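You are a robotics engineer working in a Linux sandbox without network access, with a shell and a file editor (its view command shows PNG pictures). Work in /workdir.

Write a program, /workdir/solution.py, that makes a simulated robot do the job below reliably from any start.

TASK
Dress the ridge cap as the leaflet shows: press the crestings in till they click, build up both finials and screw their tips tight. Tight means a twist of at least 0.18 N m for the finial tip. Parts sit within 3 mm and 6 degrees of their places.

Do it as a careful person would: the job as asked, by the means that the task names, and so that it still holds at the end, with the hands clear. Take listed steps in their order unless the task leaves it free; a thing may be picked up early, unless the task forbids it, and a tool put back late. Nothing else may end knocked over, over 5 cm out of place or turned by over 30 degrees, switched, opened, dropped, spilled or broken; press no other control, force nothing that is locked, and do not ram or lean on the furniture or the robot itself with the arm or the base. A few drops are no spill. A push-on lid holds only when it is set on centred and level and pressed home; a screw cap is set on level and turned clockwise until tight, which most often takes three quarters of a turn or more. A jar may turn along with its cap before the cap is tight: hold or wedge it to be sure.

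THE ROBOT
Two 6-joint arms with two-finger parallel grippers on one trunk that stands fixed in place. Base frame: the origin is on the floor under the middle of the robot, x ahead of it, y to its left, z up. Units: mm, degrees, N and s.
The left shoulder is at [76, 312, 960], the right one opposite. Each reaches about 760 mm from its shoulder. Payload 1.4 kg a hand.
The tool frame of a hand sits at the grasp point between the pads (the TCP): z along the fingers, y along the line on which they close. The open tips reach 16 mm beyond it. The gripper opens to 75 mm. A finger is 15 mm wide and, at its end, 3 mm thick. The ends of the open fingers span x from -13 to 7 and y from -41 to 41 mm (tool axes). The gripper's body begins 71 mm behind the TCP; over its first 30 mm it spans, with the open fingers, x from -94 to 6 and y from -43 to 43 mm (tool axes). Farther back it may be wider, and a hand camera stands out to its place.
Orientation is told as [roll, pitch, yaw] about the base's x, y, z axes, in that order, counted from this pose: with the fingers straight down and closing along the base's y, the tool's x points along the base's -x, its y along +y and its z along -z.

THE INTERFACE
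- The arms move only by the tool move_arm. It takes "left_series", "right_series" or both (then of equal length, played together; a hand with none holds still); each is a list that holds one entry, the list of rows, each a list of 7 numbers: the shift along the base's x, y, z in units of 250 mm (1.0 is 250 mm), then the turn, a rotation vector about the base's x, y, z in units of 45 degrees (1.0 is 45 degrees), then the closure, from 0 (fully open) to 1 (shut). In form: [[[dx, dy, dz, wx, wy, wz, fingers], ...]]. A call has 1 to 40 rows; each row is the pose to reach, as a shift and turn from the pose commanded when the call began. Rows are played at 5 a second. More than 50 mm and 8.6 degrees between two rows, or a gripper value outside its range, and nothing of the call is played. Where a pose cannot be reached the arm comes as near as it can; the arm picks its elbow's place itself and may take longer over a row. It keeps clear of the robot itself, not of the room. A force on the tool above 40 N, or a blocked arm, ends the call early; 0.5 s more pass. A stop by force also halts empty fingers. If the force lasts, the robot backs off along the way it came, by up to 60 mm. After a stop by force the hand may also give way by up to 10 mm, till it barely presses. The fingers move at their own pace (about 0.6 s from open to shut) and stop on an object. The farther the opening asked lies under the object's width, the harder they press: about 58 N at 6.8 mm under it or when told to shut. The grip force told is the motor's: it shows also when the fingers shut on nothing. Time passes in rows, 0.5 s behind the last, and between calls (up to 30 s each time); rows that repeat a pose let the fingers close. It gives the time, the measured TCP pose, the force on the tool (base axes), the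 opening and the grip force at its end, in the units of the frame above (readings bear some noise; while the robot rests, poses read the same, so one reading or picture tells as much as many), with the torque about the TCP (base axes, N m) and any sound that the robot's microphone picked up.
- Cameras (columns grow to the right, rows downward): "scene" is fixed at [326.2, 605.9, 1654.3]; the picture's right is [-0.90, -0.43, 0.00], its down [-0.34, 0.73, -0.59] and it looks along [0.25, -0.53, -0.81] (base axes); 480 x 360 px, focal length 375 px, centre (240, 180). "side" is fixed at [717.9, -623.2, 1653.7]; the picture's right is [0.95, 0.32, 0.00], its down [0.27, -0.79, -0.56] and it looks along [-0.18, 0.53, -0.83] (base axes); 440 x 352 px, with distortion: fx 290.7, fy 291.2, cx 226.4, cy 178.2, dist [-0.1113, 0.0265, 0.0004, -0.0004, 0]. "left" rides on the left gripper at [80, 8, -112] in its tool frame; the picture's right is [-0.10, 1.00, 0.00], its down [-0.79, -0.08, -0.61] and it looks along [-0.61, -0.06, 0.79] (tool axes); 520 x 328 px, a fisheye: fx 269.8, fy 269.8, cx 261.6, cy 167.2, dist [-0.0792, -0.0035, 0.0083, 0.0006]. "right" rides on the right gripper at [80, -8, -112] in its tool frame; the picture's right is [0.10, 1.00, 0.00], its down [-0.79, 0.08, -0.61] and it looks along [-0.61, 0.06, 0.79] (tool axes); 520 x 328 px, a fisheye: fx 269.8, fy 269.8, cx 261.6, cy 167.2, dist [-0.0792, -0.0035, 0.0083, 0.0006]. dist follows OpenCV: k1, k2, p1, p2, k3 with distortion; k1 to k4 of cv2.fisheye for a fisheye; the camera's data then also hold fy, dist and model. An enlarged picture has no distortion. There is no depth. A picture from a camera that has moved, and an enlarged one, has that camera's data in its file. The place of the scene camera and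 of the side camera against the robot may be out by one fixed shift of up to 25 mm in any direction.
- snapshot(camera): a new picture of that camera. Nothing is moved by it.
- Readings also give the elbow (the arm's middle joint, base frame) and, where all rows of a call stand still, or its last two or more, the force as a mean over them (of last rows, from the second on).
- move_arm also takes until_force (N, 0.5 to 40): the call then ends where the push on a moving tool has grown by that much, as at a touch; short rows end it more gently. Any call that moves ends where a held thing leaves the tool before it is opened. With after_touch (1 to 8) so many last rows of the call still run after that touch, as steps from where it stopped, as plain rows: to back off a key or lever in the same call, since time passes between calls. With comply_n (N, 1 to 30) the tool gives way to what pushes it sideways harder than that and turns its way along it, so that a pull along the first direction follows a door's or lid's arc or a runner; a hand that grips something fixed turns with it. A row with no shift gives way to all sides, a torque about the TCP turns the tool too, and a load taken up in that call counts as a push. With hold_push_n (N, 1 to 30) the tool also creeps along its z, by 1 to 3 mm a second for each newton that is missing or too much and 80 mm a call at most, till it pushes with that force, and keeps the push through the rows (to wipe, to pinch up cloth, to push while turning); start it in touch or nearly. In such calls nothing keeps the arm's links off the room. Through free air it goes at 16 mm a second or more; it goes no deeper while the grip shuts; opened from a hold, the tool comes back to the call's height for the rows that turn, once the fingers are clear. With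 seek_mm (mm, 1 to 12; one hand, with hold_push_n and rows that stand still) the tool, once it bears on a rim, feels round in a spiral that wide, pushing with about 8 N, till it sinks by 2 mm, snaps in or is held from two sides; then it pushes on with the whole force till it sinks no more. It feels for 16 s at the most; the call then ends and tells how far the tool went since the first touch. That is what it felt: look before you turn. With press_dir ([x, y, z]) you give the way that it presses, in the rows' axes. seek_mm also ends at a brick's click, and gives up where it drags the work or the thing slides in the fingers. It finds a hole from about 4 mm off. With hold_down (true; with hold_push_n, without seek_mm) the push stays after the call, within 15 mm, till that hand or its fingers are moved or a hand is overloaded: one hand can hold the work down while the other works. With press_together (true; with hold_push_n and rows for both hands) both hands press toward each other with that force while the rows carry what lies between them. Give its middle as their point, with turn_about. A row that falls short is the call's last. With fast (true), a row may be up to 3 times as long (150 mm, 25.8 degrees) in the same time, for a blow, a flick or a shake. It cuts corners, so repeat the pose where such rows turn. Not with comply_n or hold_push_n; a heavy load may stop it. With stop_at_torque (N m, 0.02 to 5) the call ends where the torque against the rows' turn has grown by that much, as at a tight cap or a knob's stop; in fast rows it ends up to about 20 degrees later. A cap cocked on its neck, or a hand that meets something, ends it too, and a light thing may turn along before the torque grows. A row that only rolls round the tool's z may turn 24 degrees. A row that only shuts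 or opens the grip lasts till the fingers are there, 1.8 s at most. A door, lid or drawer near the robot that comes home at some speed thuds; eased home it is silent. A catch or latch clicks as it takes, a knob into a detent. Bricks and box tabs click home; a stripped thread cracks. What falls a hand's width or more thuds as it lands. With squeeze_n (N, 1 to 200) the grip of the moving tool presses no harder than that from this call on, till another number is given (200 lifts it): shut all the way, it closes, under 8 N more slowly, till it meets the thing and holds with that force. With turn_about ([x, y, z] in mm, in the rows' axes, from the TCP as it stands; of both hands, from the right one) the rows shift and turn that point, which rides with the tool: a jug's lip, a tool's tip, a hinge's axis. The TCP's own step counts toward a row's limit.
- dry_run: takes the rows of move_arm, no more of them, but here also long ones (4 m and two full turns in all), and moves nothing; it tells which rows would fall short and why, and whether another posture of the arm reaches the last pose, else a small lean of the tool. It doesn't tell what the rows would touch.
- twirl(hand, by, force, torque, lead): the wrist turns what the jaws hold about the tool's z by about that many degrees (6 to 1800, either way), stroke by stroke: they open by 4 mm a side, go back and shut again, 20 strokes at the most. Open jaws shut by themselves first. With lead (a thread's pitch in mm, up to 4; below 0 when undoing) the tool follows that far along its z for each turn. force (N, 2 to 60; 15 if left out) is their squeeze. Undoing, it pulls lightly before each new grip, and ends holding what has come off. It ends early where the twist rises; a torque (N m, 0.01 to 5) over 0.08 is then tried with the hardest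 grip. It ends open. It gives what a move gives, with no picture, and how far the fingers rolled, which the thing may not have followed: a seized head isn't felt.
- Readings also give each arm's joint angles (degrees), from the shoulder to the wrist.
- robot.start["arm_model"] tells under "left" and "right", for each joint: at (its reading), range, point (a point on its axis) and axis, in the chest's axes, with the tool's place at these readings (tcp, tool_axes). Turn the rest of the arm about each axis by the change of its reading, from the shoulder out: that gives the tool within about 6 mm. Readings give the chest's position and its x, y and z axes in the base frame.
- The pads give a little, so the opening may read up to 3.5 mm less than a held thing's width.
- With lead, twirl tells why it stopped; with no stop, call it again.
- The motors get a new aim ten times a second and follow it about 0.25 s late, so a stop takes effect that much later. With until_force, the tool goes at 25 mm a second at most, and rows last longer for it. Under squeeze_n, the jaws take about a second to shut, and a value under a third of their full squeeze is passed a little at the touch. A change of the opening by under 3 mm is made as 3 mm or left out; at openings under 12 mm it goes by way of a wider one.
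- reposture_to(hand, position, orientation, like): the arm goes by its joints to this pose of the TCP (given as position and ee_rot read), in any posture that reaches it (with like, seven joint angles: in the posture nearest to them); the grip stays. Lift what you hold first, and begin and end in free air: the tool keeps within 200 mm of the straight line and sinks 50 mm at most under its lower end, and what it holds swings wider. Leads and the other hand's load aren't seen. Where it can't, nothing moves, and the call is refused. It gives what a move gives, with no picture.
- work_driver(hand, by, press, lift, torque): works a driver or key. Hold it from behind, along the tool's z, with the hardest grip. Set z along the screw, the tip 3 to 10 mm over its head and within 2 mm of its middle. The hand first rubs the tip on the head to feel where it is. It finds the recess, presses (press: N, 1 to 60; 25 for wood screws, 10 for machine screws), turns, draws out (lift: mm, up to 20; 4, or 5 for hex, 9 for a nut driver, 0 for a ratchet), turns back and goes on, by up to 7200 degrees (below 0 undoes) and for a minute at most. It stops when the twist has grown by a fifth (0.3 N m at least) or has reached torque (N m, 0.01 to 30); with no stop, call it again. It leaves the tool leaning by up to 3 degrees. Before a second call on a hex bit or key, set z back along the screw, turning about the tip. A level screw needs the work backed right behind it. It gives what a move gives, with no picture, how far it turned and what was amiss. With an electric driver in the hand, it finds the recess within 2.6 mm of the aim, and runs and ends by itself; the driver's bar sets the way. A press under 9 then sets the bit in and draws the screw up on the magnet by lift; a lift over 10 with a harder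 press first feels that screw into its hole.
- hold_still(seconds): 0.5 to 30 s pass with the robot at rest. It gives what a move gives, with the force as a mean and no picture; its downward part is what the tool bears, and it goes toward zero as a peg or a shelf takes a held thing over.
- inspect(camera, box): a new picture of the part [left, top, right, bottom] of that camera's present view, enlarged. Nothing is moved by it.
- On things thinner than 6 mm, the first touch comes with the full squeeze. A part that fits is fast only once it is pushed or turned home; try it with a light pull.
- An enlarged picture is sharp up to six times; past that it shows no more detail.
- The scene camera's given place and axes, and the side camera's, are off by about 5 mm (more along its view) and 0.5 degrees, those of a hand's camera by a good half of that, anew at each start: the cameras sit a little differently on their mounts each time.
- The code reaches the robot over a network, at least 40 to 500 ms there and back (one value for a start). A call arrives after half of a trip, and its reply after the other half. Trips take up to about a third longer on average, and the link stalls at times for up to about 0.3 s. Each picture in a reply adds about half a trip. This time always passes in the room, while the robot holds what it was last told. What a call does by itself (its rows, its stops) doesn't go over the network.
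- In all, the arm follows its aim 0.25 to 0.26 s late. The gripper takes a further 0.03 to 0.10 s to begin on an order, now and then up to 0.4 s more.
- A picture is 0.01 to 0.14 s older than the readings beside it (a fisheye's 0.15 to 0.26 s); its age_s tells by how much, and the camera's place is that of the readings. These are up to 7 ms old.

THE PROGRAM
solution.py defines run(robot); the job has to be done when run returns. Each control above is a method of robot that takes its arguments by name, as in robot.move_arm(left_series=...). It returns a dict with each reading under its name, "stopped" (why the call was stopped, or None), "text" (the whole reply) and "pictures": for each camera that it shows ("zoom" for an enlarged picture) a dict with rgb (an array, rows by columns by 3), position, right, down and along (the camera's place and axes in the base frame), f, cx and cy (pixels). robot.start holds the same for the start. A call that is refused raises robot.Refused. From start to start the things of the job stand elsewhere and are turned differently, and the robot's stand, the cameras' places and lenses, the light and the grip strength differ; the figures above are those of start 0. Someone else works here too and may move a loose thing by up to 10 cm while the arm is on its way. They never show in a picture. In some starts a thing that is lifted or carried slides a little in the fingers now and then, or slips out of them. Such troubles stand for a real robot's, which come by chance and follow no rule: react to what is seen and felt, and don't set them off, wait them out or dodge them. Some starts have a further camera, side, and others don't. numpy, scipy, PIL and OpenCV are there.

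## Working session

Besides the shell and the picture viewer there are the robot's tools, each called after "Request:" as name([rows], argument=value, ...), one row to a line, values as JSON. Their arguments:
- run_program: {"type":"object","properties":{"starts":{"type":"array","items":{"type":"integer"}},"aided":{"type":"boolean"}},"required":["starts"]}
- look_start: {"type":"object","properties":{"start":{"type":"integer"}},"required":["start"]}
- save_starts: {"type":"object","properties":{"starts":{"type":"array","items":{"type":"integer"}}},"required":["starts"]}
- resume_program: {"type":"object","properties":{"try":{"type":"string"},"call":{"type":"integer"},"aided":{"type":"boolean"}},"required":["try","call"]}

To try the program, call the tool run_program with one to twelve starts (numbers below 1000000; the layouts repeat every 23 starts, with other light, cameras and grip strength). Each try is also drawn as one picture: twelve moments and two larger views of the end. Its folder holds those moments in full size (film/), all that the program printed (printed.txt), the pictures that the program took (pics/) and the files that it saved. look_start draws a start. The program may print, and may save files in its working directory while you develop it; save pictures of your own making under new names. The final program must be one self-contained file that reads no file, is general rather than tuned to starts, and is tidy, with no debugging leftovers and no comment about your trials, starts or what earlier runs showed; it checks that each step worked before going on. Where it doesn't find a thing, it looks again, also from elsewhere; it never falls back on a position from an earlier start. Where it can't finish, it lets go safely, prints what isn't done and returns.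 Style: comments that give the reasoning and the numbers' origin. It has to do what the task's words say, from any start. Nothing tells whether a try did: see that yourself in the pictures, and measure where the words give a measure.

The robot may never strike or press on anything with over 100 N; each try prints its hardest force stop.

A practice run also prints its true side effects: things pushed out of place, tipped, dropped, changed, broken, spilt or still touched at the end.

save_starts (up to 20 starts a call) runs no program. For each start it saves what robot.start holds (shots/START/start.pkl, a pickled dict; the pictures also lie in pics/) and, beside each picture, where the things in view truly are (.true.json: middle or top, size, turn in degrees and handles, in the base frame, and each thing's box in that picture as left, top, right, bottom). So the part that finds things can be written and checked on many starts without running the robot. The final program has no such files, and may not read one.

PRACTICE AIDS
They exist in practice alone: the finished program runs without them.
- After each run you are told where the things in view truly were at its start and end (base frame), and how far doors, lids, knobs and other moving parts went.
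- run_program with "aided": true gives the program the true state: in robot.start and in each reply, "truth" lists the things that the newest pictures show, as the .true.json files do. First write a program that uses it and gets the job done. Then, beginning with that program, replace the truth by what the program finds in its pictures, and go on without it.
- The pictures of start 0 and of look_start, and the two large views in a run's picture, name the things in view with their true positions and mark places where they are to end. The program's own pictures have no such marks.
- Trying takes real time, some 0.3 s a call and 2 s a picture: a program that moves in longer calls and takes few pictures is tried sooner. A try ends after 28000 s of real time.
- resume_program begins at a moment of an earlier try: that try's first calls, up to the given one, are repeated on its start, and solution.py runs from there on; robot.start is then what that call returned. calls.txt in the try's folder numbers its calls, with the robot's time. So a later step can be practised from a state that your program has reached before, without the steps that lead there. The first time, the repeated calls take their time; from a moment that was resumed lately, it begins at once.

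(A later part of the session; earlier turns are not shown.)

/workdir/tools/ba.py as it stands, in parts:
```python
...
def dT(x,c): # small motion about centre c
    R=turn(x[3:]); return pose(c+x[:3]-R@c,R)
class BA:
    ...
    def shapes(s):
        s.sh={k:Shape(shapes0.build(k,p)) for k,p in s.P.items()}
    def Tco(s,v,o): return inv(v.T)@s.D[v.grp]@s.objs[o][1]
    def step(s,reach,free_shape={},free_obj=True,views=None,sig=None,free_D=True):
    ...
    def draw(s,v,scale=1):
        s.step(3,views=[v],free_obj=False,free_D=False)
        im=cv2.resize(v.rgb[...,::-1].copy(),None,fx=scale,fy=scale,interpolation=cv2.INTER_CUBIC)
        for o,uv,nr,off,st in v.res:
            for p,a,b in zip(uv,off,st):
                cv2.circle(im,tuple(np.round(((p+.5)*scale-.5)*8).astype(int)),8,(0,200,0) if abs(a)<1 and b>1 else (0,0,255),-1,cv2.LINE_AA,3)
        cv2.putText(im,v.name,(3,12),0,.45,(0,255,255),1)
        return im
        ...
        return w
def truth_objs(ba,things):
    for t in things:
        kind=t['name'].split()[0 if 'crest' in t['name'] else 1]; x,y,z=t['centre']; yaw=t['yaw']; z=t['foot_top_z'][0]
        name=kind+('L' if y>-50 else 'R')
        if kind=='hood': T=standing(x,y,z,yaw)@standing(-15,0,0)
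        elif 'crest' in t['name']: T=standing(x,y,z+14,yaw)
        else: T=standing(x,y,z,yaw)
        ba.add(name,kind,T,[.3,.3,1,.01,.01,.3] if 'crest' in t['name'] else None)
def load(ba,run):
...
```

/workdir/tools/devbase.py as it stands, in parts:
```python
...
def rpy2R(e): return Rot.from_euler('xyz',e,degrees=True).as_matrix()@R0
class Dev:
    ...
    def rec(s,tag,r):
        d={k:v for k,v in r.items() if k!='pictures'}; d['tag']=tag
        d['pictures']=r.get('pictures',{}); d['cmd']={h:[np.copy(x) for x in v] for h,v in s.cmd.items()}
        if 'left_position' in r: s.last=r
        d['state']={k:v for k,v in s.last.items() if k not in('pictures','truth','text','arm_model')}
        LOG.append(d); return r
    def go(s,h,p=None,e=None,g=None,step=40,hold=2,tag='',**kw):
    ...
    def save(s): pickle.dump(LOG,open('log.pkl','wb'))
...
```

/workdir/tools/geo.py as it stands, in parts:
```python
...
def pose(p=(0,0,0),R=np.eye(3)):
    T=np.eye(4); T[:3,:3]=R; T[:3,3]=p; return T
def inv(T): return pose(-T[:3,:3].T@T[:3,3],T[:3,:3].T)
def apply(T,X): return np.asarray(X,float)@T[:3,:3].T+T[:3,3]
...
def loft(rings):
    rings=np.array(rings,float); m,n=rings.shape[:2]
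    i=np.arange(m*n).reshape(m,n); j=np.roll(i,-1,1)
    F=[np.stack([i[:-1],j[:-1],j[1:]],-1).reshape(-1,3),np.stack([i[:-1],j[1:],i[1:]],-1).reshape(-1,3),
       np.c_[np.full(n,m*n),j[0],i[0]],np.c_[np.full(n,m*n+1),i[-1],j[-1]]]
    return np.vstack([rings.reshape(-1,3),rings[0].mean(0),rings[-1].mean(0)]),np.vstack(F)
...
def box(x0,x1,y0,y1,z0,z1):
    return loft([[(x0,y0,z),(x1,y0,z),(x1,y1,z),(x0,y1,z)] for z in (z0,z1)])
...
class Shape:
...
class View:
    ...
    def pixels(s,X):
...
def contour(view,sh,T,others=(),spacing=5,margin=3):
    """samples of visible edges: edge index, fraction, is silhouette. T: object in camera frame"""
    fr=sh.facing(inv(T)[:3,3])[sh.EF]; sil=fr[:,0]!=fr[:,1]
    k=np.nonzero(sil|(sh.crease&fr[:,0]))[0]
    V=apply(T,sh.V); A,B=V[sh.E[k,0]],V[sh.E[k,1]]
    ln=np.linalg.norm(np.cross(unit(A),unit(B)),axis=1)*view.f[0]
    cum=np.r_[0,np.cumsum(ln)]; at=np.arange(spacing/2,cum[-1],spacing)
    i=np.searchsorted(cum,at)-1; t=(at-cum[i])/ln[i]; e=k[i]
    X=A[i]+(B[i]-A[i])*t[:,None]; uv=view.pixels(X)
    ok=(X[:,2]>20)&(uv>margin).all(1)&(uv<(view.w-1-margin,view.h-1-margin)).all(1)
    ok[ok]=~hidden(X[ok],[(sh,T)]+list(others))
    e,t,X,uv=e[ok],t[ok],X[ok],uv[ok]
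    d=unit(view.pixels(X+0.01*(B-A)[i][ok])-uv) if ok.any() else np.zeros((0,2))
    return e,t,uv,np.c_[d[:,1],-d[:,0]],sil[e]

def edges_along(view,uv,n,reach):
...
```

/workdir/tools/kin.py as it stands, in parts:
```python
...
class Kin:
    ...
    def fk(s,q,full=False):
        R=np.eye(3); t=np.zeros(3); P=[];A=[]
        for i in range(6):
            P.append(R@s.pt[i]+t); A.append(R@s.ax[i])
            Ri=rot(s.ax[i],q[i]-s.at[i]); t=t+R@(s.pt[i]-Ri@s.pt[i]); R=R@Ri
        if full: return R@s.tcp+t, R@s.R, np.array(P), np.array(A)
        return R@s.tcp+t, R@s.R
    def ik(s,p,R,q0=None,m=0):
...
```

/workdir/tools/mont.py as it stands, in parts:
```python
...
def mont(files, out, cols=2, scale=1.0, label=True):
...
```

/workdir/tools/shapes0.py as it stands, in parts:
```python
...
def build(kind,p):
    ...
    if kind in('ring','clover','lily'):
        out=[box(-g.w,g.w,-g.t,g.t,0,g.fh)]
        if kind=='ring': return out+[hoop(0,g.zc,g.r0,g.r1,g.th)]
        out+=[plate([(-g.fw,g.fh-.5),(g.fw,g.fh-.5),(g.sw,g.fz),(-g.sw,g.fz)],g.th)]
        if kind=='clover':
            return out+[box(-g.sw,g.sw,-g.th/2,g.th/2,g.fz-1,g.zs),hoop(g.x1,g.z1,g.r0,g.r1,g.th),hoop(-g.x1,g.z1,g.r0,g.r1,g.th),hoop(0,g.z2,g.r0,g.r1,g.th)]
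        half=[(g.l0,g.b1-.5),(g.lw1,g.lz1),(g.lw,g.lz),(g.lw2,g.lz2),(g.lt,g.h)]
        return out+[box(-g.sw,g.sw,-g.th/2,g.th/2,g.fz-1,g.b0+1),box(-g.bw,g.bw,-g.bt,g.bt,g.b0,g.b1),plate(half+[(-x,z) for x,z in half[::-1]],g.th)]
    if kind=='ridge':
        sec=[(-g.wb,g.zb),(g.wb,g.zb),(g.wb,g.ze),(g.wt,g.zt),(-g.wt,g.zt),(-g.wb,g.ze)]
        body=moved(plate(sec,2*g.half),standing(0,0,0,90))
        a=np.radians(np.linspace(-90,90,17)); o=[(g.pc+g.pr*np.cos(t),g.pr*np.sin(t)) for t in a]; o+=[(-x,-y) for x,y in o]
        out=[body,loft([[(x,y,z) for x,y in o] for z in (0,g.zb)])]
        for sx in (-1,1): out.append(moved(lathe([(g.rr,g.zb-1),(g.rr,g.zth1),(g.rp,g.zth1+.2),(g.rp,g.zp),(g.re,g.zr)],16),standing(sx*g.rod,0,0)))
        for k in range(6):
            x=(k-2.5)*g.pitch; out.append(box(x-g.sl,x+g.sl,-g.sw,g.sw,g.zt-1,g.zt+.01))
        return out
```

View /workdir/v/a.png

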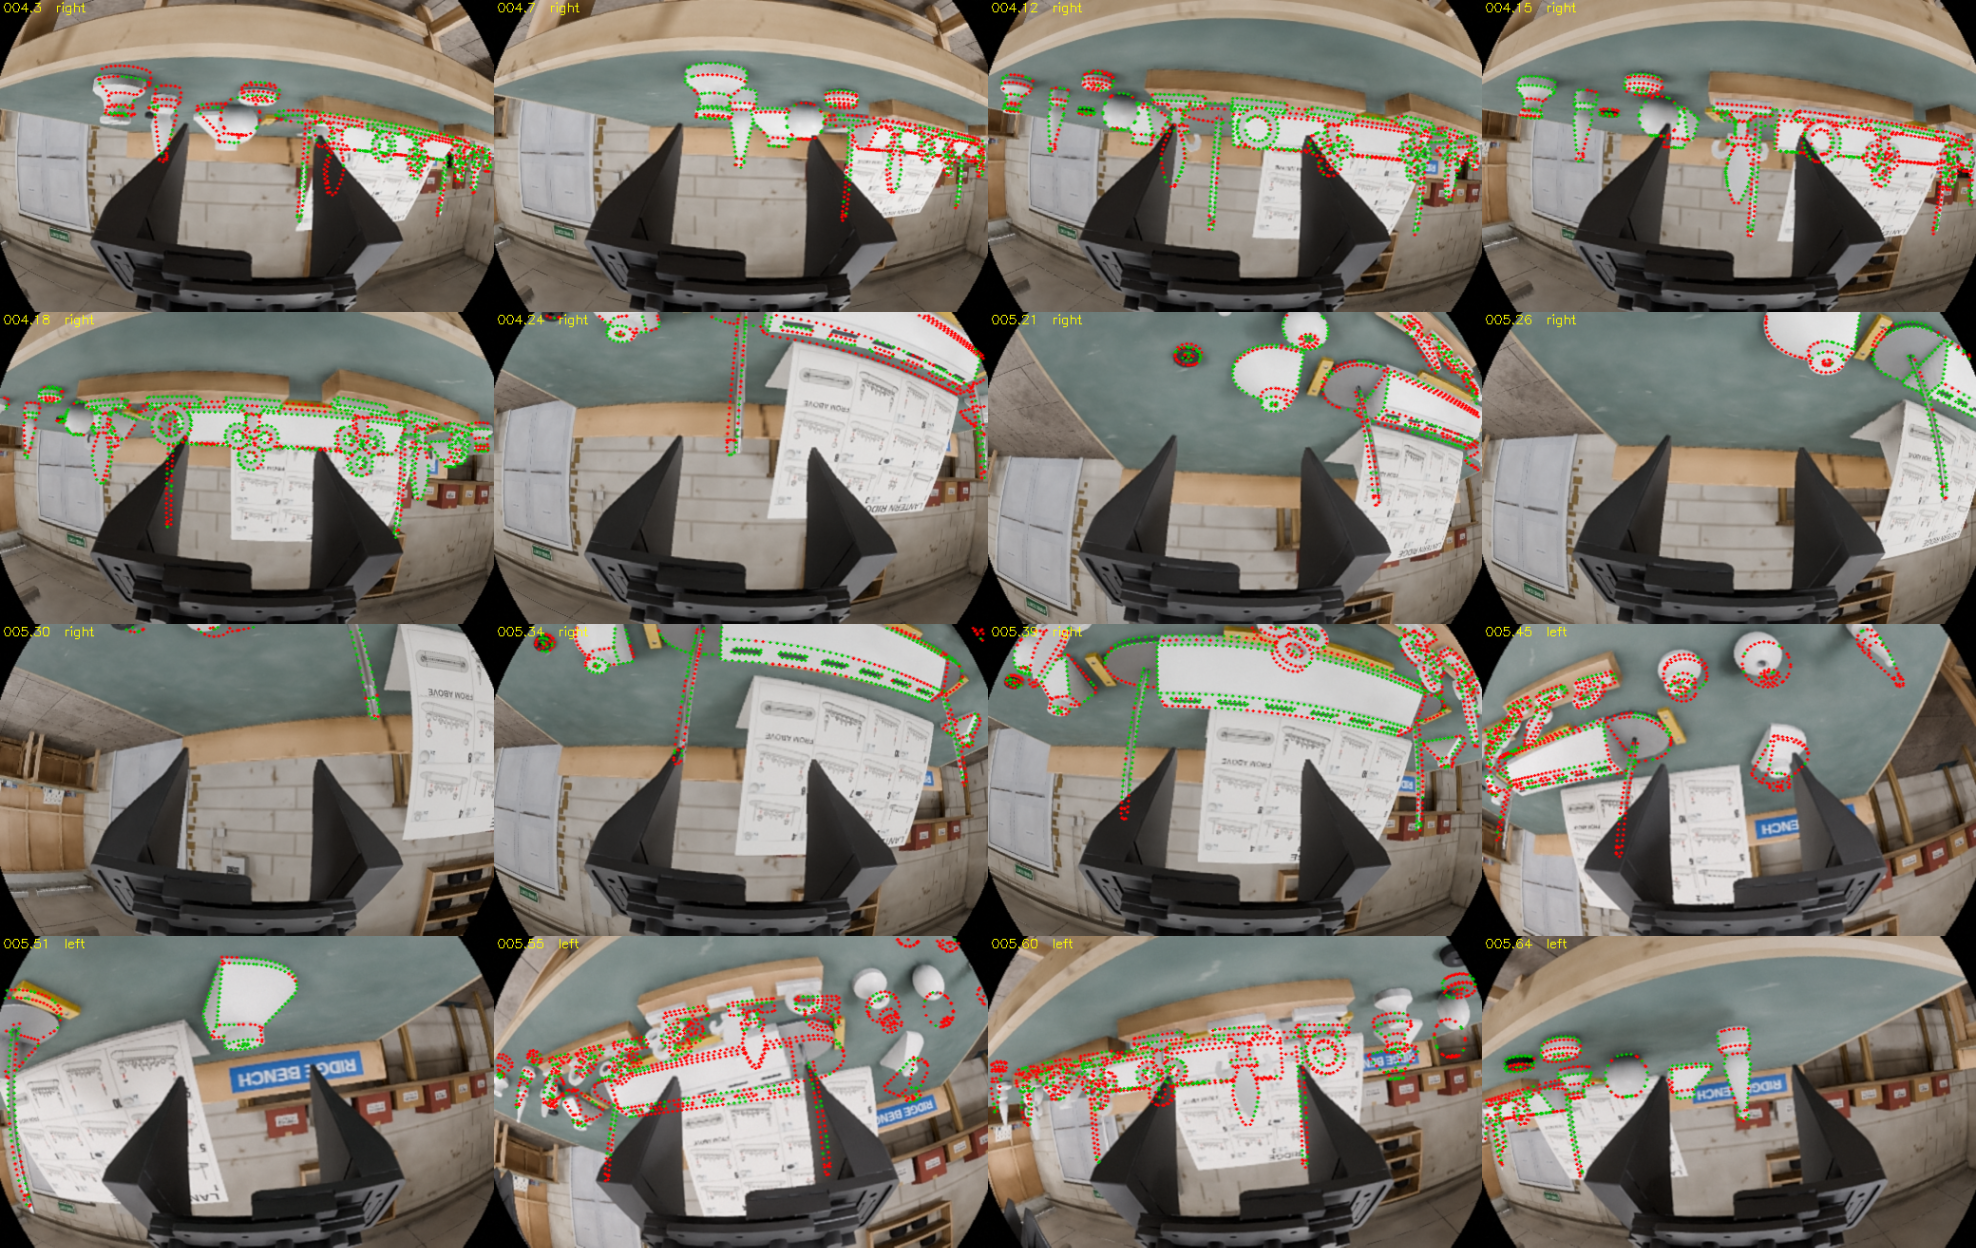

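```bash
cd /workdir; cat >> tools/geo.py <<'EOF'

def edge_maps(view,k):
    im=cv2.resize(view.img,None,fx=1/k,fy=1/k,interpolation=cv2.INTER_AREA).min(2)
    gx,gy=cv2.Sobel(im,cv2.CV_32F,1,0)/8,cv2.Sobel(im,cv2.CV_32F,0,1)/8; m=np.hypot(gx,gy)+1e-3
    a=np.arange(16)*np.pi/8
    return [m/(m+4)*np.maximum((gx*np.cos(t)+gy*np.sin(t))/m,0)**6 for t in a.astype(np.float32)]
def search(view,X,nr,sil,pivot,sig,n=20000,rng=np.random.default_rng(0)):
    """X camera frame; returns small motion (camera axes, about pivot)"""
    if len(X)>300: k=rng.choice(len(X),300,False); X,nr,sil=X[k],nr[k],sil[k]
    uv=view.pixels(X); A=[]
    for k in range(6):
        d=np.eye(3)[k%3]; A.append((view.pixels(X+0.01*(d if k<3 else np.cross(d,X-pivot)*np.pi/180))-uv)/0.01)
    A=np.array(A); b=np.round(np.arctan2(nr[:,1],nr[:,0])/(np.pi/8)).astype(int)%16
    b=np.where(sil,(b+8)%16,16+b%8)
    pop=rng.normal(size=(n,6))*sig; spread=np.sqrt(((A*np.array(sig)[:,None,None])**2).sum((0,2)).mean())
    Hm=np.einsum('ink,jnk->ij',A,A)/len(X)
    for tol in np.geomspace(max(spread/7,1.5),1.2,4):
        k=max(1,tol/1.5); M=edge_maps(view,k)
        M=[cv2.GaussianBlur(cv2.dilate(m,np.ones((3,3))),(0,0),1) for m in M]; mean=sum(M)/16
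        M=np.array([np.maximum(M[i],0.5*M[(i+8)%16]) for i in range(16)]+[0.7*np.maximum(M[i],M[i+8]) for i in range(8)])-mean
        M[:,[0,-1]]=0; M[:,:,[0,-1]]=0; h,w=M.shape[1:]
        L=np.linalg.cholesky(np.linalg.inv(Hm/tol**2+np.diag(4/np.square(sig))))
        for it in range(4):
            P=((pop@A.reshape(6,-1)).reshape(len(pop),-1,2)+uv+0.5).astype(np.float32)/k
            s=M[b,np.clip(P[...,1].astype(np.int32),0,h-1),np.clip(P[...,0].astype(np.int32),0,w-1)].mean(1)-0.004*((pop/sig)**2).sum(1)
            o=np.argsort(-s)[:100]; top=pop[o]; best=s[o[0]]
            pop=np.vstack([top,np.repeat(top,12,0)+rng.normal(size=(1200,6))@L.T*0.5])
    return top[0],best
EOF
python3 - <<'EOF'
import re
s=open('/workdir/tools/geo.py').read()
s=s.replace("""    return e,t,uv,np.c_[d[:,1],-d[:,0]],sil[e]
""","""    n=np.c_[d[:,1],-d[:,0]]
    if ok.any():
        out=view.pixels(X+0.01*sh.N[sh.EF[e]].sum(1)@T[:3,:3].T)-uv
        n*=np.where((n*out).sum(1)<0,-1,1)[:,None]
    return e,t,uv,n,sil[e]
""")
open('/workdir/tools/geo.py','w').write(s)
s=open('/workdir/tools/ba.py').read()
s=s.replace("def truth_objs","""    def search(s,v,sig=(6,6,6,2.5,2.5,2.5),only=None):
        s.shapes(); sol={o:(s.sh[s.objs[o][0]],s.Tco(v,o)) for o in s.objs}; X=[];N=[];S=[]
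        for o,(sh,T) in sol.items():
            if only and o not in only: continue
            e,t,uv,nr,sil=contour(v,sh,T,[x for k,x in sol.items() if k!=o]+getattr(v,'occ',[]))
            X.append(apply(T,sh.V[sh.E[e,0]]*(1-t[:,None])+sh.V[sh.E[e,1]]*t[:,None]));N.append(nr);S.append(sil&('washer' not in o)&('fing' not in o))
        piv=apply(inv(v.T),s.C[v.grp])
        x,sc=search(v,np.vstack(X),np.vstack(N),np.concatenate(S),piv,np.array(sig))
        s.D[v.grp]=v.T@dT(x,piv)@inv(v.T)@s.D[v.grp]; return x,sc
def toolT(st,h): return pose(st[h+'_position'],Rot.from_euler('xyz',st[h+'_ee_rot'],degrees=True).as_matrix()@np.diag([-1.,1,-1]))
def finger_poses(w): return [pose((0,w/2,0)),pose((0,-w/2,0),np.diag([1.,-1,1]))]
def truth_objs""")
open('/workdir/tools/ba.py','w').write(s)
s=open('/workdir/tools/shapes0.py').read()
s=s.replace("    if kind=='ridge':","""    if kind in('finger','finger2'):
        m=1 if kind=='finger' else -1
        secs=[(g.z4,g.a4,g.b4,g.t4),(g.z3,g.a3,g.b3,g.t3),(g.z2,g.a2,g.b2,g.t2),(g.z1,g.a1,g.b1,g.t1),(g.z0,g.a0,g.b0,g.t0)]
        return [loft([[(a,0,z),(b,0,z),(b,t,z),(a,t,z)] if m>0 else [(a,-t,z),(b,-t,z),(b,0,z),(a,0,z)] for z,a,b,t in secs])]
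    if kind=='ridge':""")
s+="""
FING=dict(z0=16,a0=-3,b0=2,t0=2.5,z1=-10,a1=-18,b1=4,t1=7,z2=-30,a2=-34,b2=4,t2=18,z3=-50,a3=-62,b3=4,t3=28,z4=-62,a4=-90,b4=4,t4=30)
"""
open('/workdir/tools/shapes0.py','w').write(s)
EOF
cat > /tmp/a.py <<'EOF'
import sys; sys.path.insert(0,'tools')
from ba import *; from mont import mont
np.set_printoptions(precision=1,suppress=True,linewidth=200)
P,objs,D,o0,osig=pickle.load(open('v/ba2.pkl','rb'))
ba=BA(P); load(ba,'runs/004_start0'); load(ba,'runs/005_start0'); ba.objs=objs; ba.o0=o0; ba.osig=osig; ba.D=D
hv=[v for v in ba.views if v.cam in('left','right') and v.state['t']>0 and v.state[v.cam+'_position'][2]<990]
F=[Shape(shapes0.build(k,shapes0.FING)) for k in('finger','finger2')]; body=Shape([box(-94,6,-60,60,-100,-60)])
for v in hv:
    T=inv(v.T)@toolT(v.state,v.cam); w=v.state[v.cam+'_grip_width']
    v.occ=[(F[0],T@pose((0,w/2,0))),(F[1],T@pose((0,-w/2,0))),(body,T)]
ims=[]
for g in dict.fromkeys(v.grp for v in hv):
    vs=[v for v in hv if v.grp==g]; f=[v for v in vs if not v.zoom][0]
    ba.D[g]=np.eye(4); print(f.name,*ba.search(f),*ba.search(f,(3,3,3,1,1,1)))
    for r in (4,3,3): ba.step(r,views=[f],free_obj=False)
    for r in (12,8,8,6,4,4): ba.step(r,views=vs,free_obj=False)
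fz=[v for v in ba.views if v.cam in('scene','side') and v.grp[0].endswith('005_start0') and v.zoom]
fs={k:[a for a in p if a not in('h',) or k=='x'] for k,p in P.items()}
for r in (8,8,6,6,4,4): ba.step(r,views=fz+hv,free_shape=fs)
for k,p in ba.P.items(): print(k,{a:round(float(x),1) for a,x in p.items()})
for o,(k,T) in ba.objs.items(): print(o,T[:3,3],Rot.from_matrix(T[:3,:3]).as_rotvec(degrees=True))
for g in dict.fromkeys(v.grp for v in hv):
    f=[v for v in hv if v.grp==g][0]; T=toolT(f.state,f.cam); E=inv(ba.D[g])@T
    print(f.name,T[:3,3],E[:3,3]-T[:3,3],Rot.from_matrix(E[:3,:3]@T[:3,:3].T).as_rotvec(degrees=True),'tool:',(inv(T)@E)[:3,3],Rot.from_matrix((inv(T)@E)[:3,:3]).as_rotvec(degrees=True))
pickle.dump((ba.P,ba.objs,ba.D,ba.o0,ba.osig),open('v/ba3.pkl','wb'))
Z=[v for v in hv if v.zoom]
mont([ba.draw(v) for v in Z[:12]],'v/a.png',4,0.95)
mont([ba.draw(v) for v in Z[12:]],'v/b.png',5,0.75)
EOF
export OMP_NUM_THREADS=1; time python3 /tmp/a.py
```

```text
004.3  right [-0.   5.9  1.8 -0.5  1.3 -2.5] 0.27983533104213276 [ 0.2 -0.1 -0.3 -0.1 -0.1 -0.2] 0.2673259656782658
004.7  right [ 0.3  4.3 -2.2 -0.1  0.9 -2.7] 0.256861088711915 [-0.6  0.8 -0.9  0.3  0.2 -0. ] 0.26272373693374024
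004.12  right [ 4.3  6.2 -3.5 -1.5  0.6 -1.8] 0.23260584196313225 [ 1.   1.1  0.4  0.1 -0.1  0.3] 0.2598371703025501
004.15  right [ 1.9  6.8 -0.9 -0.9  0.9 -2. ] 0.23568212509776548 [ 0.9  0.2 -0.9 -0.3 -0.2  0.1] 0.2528627533510888
004.18  right [ 5.   6.4 -4.8 -1.6  0.5 -1.4] 0.21436362925503608 [ 0.4  0.6 -1.6  0.1  0.2  0.1] 0.25506329910772113
004.24  right [ 2.9  5.4 -0.4 -1.7  0.3 -2.2] 0.36581741496005615 [ 0.4 -0.1 -0.8 -0.1 -0.3  0. ] 0.36293420168602797
005.21  right [ 1.2  2.2 -0.2 -1.3  1.1 -2.1] 0.33441614778190953 [ 0.5  0.1 -0.  -0.1 -0.  -0.1] 0.3453288602474816
005.26  right [-0.5  3.9 -2.6 -2.5  0.9 -2.2] 0.3151360760977383 [ 0.5  0.3 -0.2 -0.2  0.  -0.3] 0.33744611440425926
005.30  right [ 5.3  2.8  2.5 -1.2 -2.1 -1.1] 0.44821249892612997 [ 0.7  0.5  0.7 -0.4  0.2 -0.1] 0.458947247531431
005.34  right [ 4.2  5.7  0.9 -1.2  0.5 -2. ] 0.35535026413300513 [ 0.8  0.  -0.8 -0.2 -0.2 -0. ] 0.3462222767830643
005.39  right [ 4.8  8.1 -1.8 -2.1  0.6 -1.5] 0.2976265734165545 [ 0.1  0.4 -0.   0.4  0.1 -0.1] 0.3240631856434931
005.45  left [-1.   8.3  0.6 -3.3  3.2 -4.1] 0.3047263808933798 [ 0.5  0.2 -1.4 -0.1 -0.1 -0.1] 0.34129464302767343
005.51  left [ 5.3 11.2  0.6 -5.2  2.5 -4.3] 0.2941929620400389 [-0.2 -0.4 -0.9 -0.3 -0.1 -0.1] 0.3315662608678327
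005.55  left [-5.2  9.3  1.7 -2.5  2.8 -5.3] 0.2757418289938255 [ 0.9 -0.2 -2.8 -0.2 -0.3 -0. ] 0.3124339660887795
005.60  left [-6.2 12.  -1.1 -3.   2.7 -5.7] 0.17012174774129016 [ 0.4 -0.3 -0.5  0.1 -0.1  0.3] 0.21778722199734665
005.64  left [ 5.2 14.9  0.1 -2.2  2.2 -2.3] 0.2196665161211188 [ 0.1 -0.1 -0.8 -0.  -0.  -0.2] 0.27487531047017094
collar {'r': 17.1, 'rc': 14.2, 'z0': 2.6, 'z1': 8.7, 'h': 12.0, 'rk': 7.1}
washer {'r': 17.1, 'h': 8.0, 'rk': 7.2, 'c': 0.9}
pedestal {'r': 24.1, 'z0': 9.0, 'r1': 15.8, 'z1': 15.0, 'r2': 12.1, 'z2': 19.1, 'r3': 10.5, 'z3': 29.1, 'r4': 13.2, 'z4': 31.8, 'z5': 33.1, 'r6': 13.7, 'h': 36.0, 'rk': 7.1}
globe {'r': 24.1, 'h': 44.0, 'zc': 21.8, 'rk': 7.3}
tip {'r': 14.1, 'z0': 14.9, 'r1': 8.6, 'z1': 19.9, 'r2': 11.9, 'z2': 30.4, 'r3': 3.6, 'z3': 70.2, 'r4': 4.7, 'z4': 73.2, 'z5': 76.9, 'r6': 3.4, 'h': 79.0}
hood {'r': 54.9, 'z0': 5.4, 'rt': 15.6, 'z1': 40.7, 'rb': 16.8, 'h': 54.0, 'b': 25.1, 'rk': 4.8, 'wt': 16.0}
ring {'w': 24.0, 't': 7.0, 'fh': 6.5, 'zc': 24.2, 'r0': 11.5, 'r1': 18.5, 'th': 5.0}
clover {'w': 24.0, 't': 7.0, 'fh': 6.5, 'sw': 4.8, 'fw': 11.6, 'fz': 14.0, 'zs': 33.7, 'x1': 12.0, 'z1': 33.2, 'z2': 51.2, 'r0': 4.9, 'r1': 11.0, 'th': 5.7}
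lily {'w': 23.9, 't': 7.1, 'fh': 6.4, 'sw': 4.6, 'fw': 12.6, 'fz': 14.6, 'b0': 27.4, 'b1': 32.8, 'bw': 11.0, 'bt': 3.7, 'l0': 3.1, 'lw': 10.9, 'lz': 54.9, 'lw1': 9.1, 'lz1': 44.6, 'lw2': 8.9, 'lz2': 65.8, 'lt': 3.1, 'h': 80.0, 'th': 5.7}
ridge {'half': 151.8, 'wb': 55.1, 'zb': 7.0, 'ze': 13.6, 'wt': 17.9, 'zt': 49.3, 'rod': 177.8, 'rr': 3.7, 'zr': 177.6, 'zth0': 158.0, 'zth1': 166.7, 'rp': 3.3, 'zp': 174.3, 're': 1.9, 'pr': 53.8, 'pc': 178.0, 'sl': 15.3, 'sw': 4.3, 'pitch': 50.0}
hoodL [767.5 332.  740. ] [ 0.  -0.  68.4]
washerL [454.3 253.8 740. ] [ 0.  0. 76.]
pedestalL [570.9 233.9 740. ] [-0.  0. 84.]
globeL [560.1 320.8 740. ] [-0. -0. 56.]
collarL [452.7 318.2 740. ] [-0.  0. 77.]
hoodR [ 677.6 -354.7  740. ] [ -0.   -0.  -94.3]
washerR [ 650.  -468.2  740. ] [  0.   0. -98.]
pedestalR [ 458.7 -441.2  740. ] [  -0.    0. -117.]
globeR [ 573.8 -339.   740. ] [  0.  -0. -76.]
collarR [ 494.4 -322.7  740. ] [  0.   0. -77.]
lilyL [526.9  67.8 759.1] [  0.    0.  -97.2]
cloverL [517.6  -3.7 759.1] [ -0.   -0.  -97.2]
ringL [536.2 139.1 759. ] [ -0.    0.  -97.3]
tipL [537.8 441.3 740. ] [   0.   -0. -117.]
lilyR [ 514.1 -238.   759.2] [ -0.   0. -99.]
cloverR [537.4 -96.1 759.1] [ -0.    0.  -99.1]
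ridge [670.1 -50.1 740. ] [-0. -0. 90.]
ringR [ 525.7 -167.1  759.2] [  0.    0.  -99.1]
tipR [ 526.5 -418.9  740. ] [ 0.  -0.   0.1]
004.3  right [ 402.5 -331.1  799.6] [ 1.5 -2.3 -5. ] [ 2.5  1.  -0.7] tool: [ 3.3 -2.2  4.1] [-0.9  1.   2.4]
004.7  right [ 399.3 -420.4  804.4] [ 3.3  0.7 -4.1] [ 2.9  0.8 -0.8] tool: [1.5 0.8 5.1] [-1.   0.9  2.8]
004.12  right [ 433.9 -170.1  812.1] [ 2.6 -6.  -5.2] [ 1.7  1.5 -0.6] tool: [ 2.2 -5.4  5.9] [-0.4  1.8  1.5]
004.15  right [ 438.8 -233.1  808.8] [ 2.3 -3.4 -5.6] [ 1.9  1.4 -0.6] tool: [ 2.9 -2.9  5.6] [-0.5  1.7  1.6]
004.18  right [449.  -83.5 820.2] [ 3.6 -6.7 -5.2] [ 1.4  1.6 -0.4] tool: [ 1.7 -6.2  6.6] [-0.3  1.7  1.2]
004.24  right [ 607.5 -223.8  934.6] [ 1.9 -2.4 -5.5] [ 1.9  1.9 -0.6] tool: [ 3.1 -2.4  5. ] [-0.8  1.9  1.9]
005.21  right [ 549.6 -402.5  927.8] [-0.5 -3.6 -4.8] [ 2.2  1.2 -1.4] tool: [ 3.1 -3.6  3.8] [-1.   1.2  2.4]
005.26  right [ 639.8 -439.6  903.7] [ 0.3 -0.2 -5.7] [ 2.3  1.  -1.2] tool: [ 3.4 -0.1  4.5] [-0.9  1.1  2.3]
005.30  right [ 662.2 -294.9  951.2] [-5.  -4.3 -2.2] [2.5 0.7 1.1] tool: [ 3.2 -6.2 -0.3] [-2.1  1.9  0.6]
005.34  right [ 599.6 -177.   947.6] [ 1.5 -5.3 -5.6] [ 1.9  1.8 -0.8] tool: [ 2.6 -5.3  5.1] [-0.9  1.8  1.9]
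005.39  right [ 558.3 -118.6  887.1] [ 1.7 -5.6 -7.6] [ 1.6  1.9 -0.7] tool: [ 4.6 -5.5  6.3] [-0.6  1.9  1.6]
005.45  left [531.3 282.3 920.3] [-3.7  2.6 -8.4] [ 2.8  2.9 -4.2] tool: [7.3 2.6 5.5] [-0.4  2.9  5. ]
005.51  left [691.1 337.8 848.8] [ -1.   -1.6 -15.1] [ 3.9  3.1 -2.6] tool: [12.8 -1.5  8.2] [-0.2  3.   4.7]
005.55  left [467.8  77.4 903.7] [-1.   6.6 -8.3] [ 4.4  1.7 -4.3] tool: [5.9 6.5 6.1] [-1.3  2.4  5.8]
005.60  left [453.   66.3 827.5] [  4.7   7.6 -11.9] [ 6.2  1.7 -2.4] tool: [7.4 8.4 9.7] [-1.4  2.4  6.2]
005.64  left [447.6 442.7 806.6] [  2.1  -3.2 -14.4] [ 2.7  2.7 -2.2] tool: [10.7 -3.4  9.8] [0.3 2.6 3.6]
real	0m37.626s
user	0m35.135s
sys	0m2.415s
```

View /workdir/v/a.png

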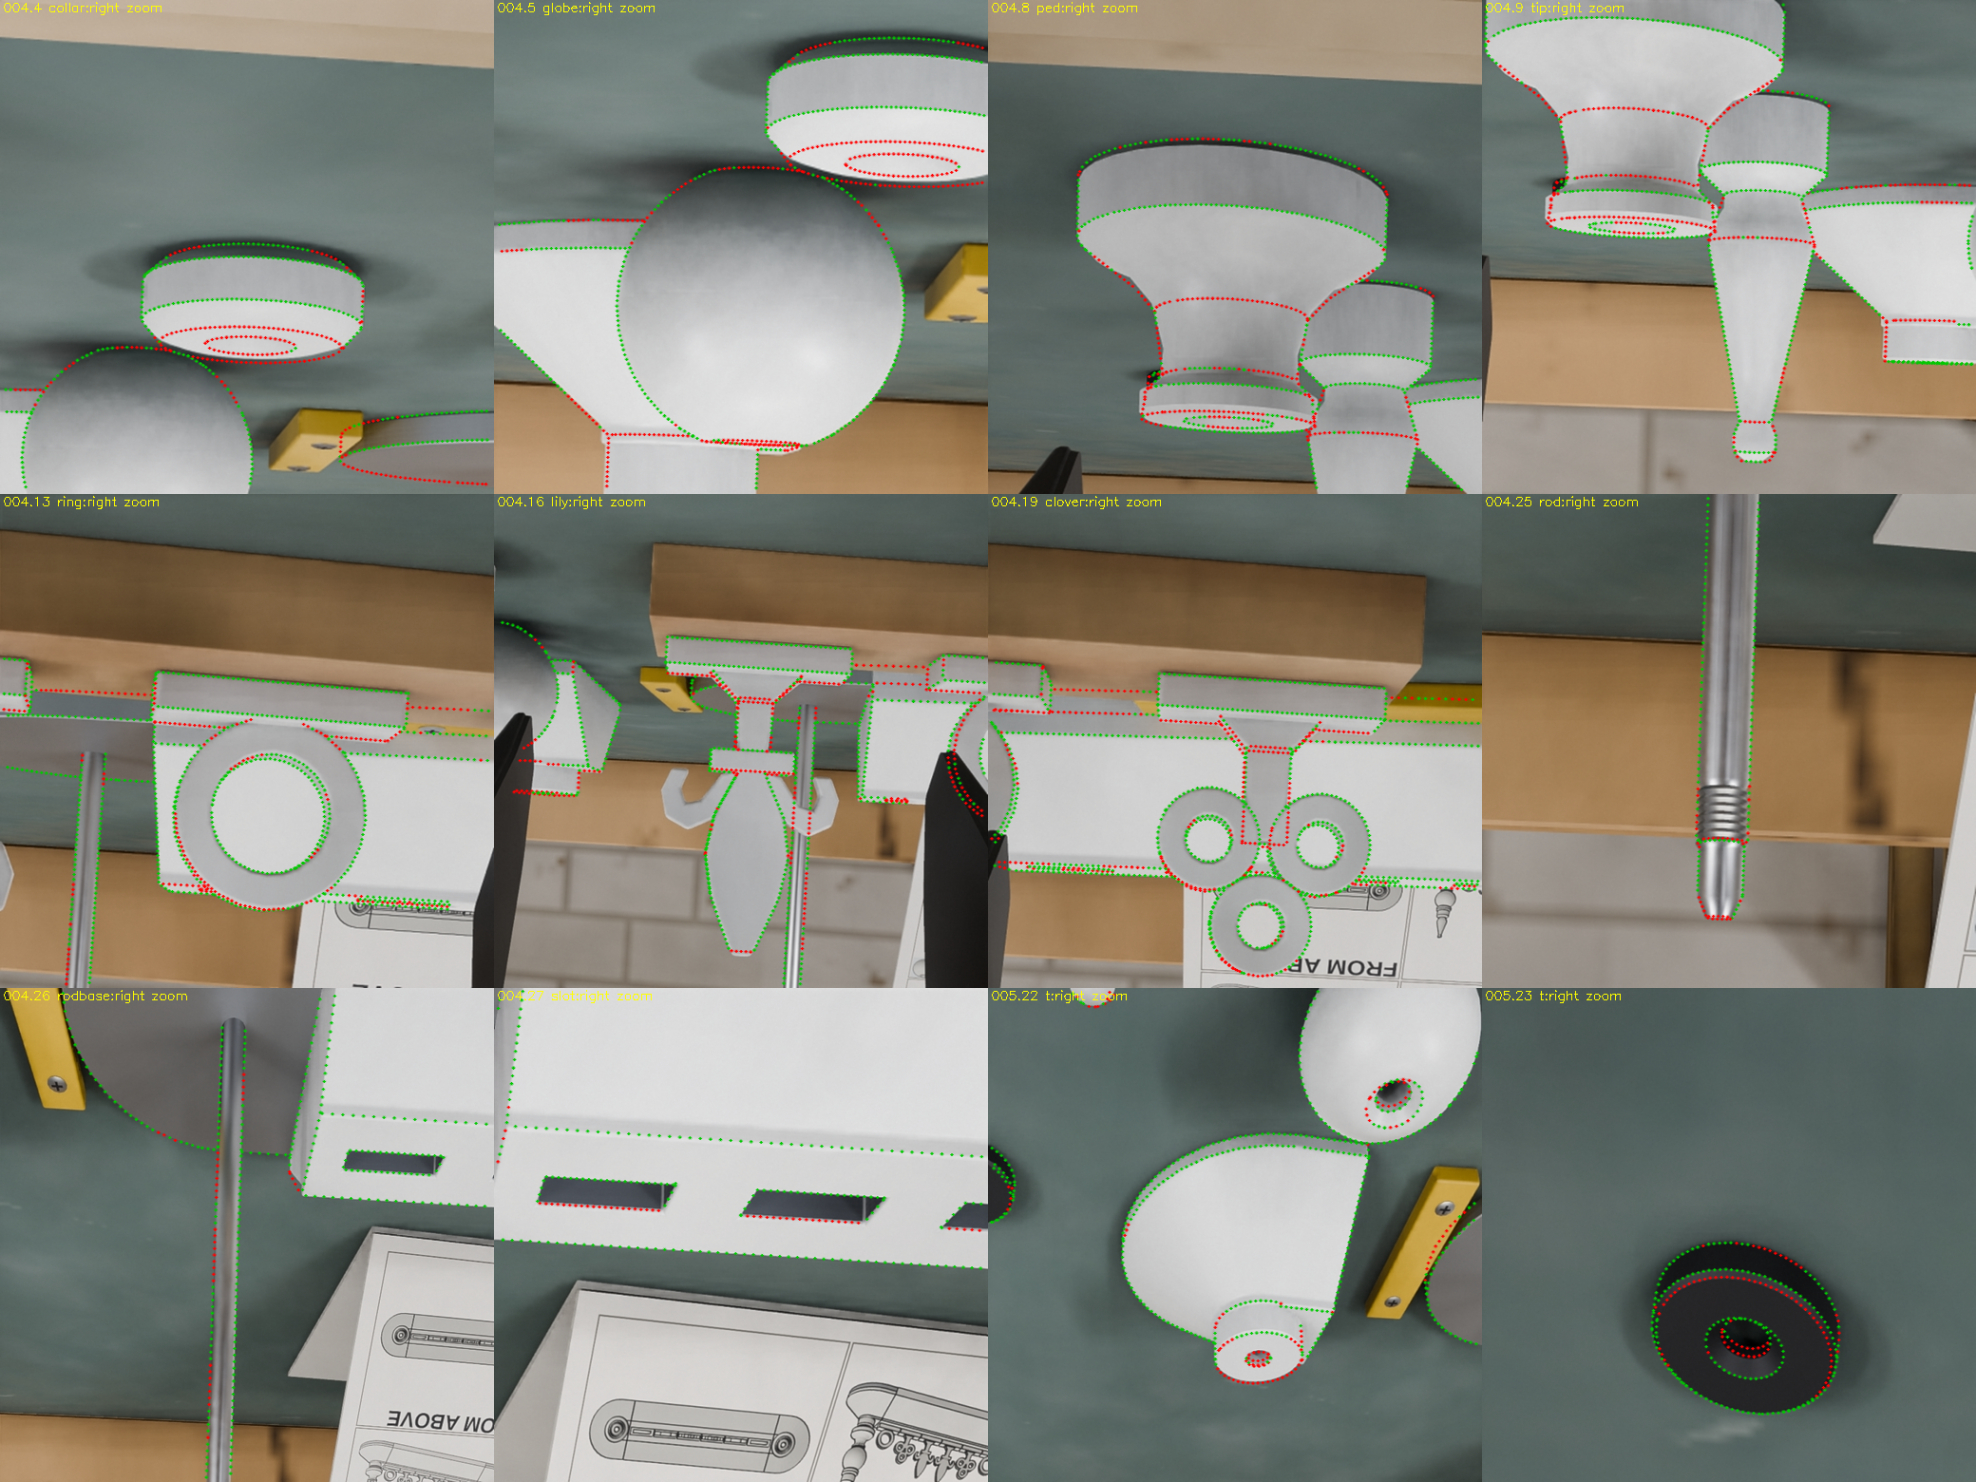

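```bash
cd /workdir; cat > tools/e1.py <<'EOF'
def run(robot):
    d=Dev(robot); K={h:Kin(robot.start,h) for h in('left','right')}
    d.go('right',[600,-280,960],[0,-55,0]); d.go('left',[500,200,900],[0,-55,0])
    q0={h:K[h].ik(d.cmd[h][0],d.cmd[h][1])[0] for h in K}
    sc=np.array([.25,.25,.25,.5,.5,.5]); out=[]
    seq=list(range(1,7))+list(range(5,-7,-1))+list(range(-5,4))+[3.3,3.6,3.9,4.2,4.2,4.2,-6,6,0,0]
    for k in seq:
        a={}
        for h in K:
            p,R=K[h].fk(q0[h]+k*sc); p0,Ra,g=d.cmd[h]
            a[h+'_series']=[[list((p-p0)/250)+list(Rot.from_matrix(R@Ra.T).as_rotvec(degrees=True)/45)+[0]]]
            d.cmd[h]=[p,R,0]
        r=robot.move_arm(**a); d.rec('s',r)
        line='%5.1f t=%.1f'%(k,r['t'])
        for h in K:
            q,e=K[h].ik(np.array(r[h+'_position']),rpy2R(r[h+'_ee_rot']),np.array(r[h+'_joint angles'])[J])
            line+=' | '+' '.join('%5.2f'%x for x in q-q0[h])+' F '+' '.join('%4.1f'%x for x in r[h+'_contact_force'])
        print(line)
    d.save()
EOF
cat tools/devbase.py tools/kin.py tools/e1.py > solution.py
```

```text
(no output)
```

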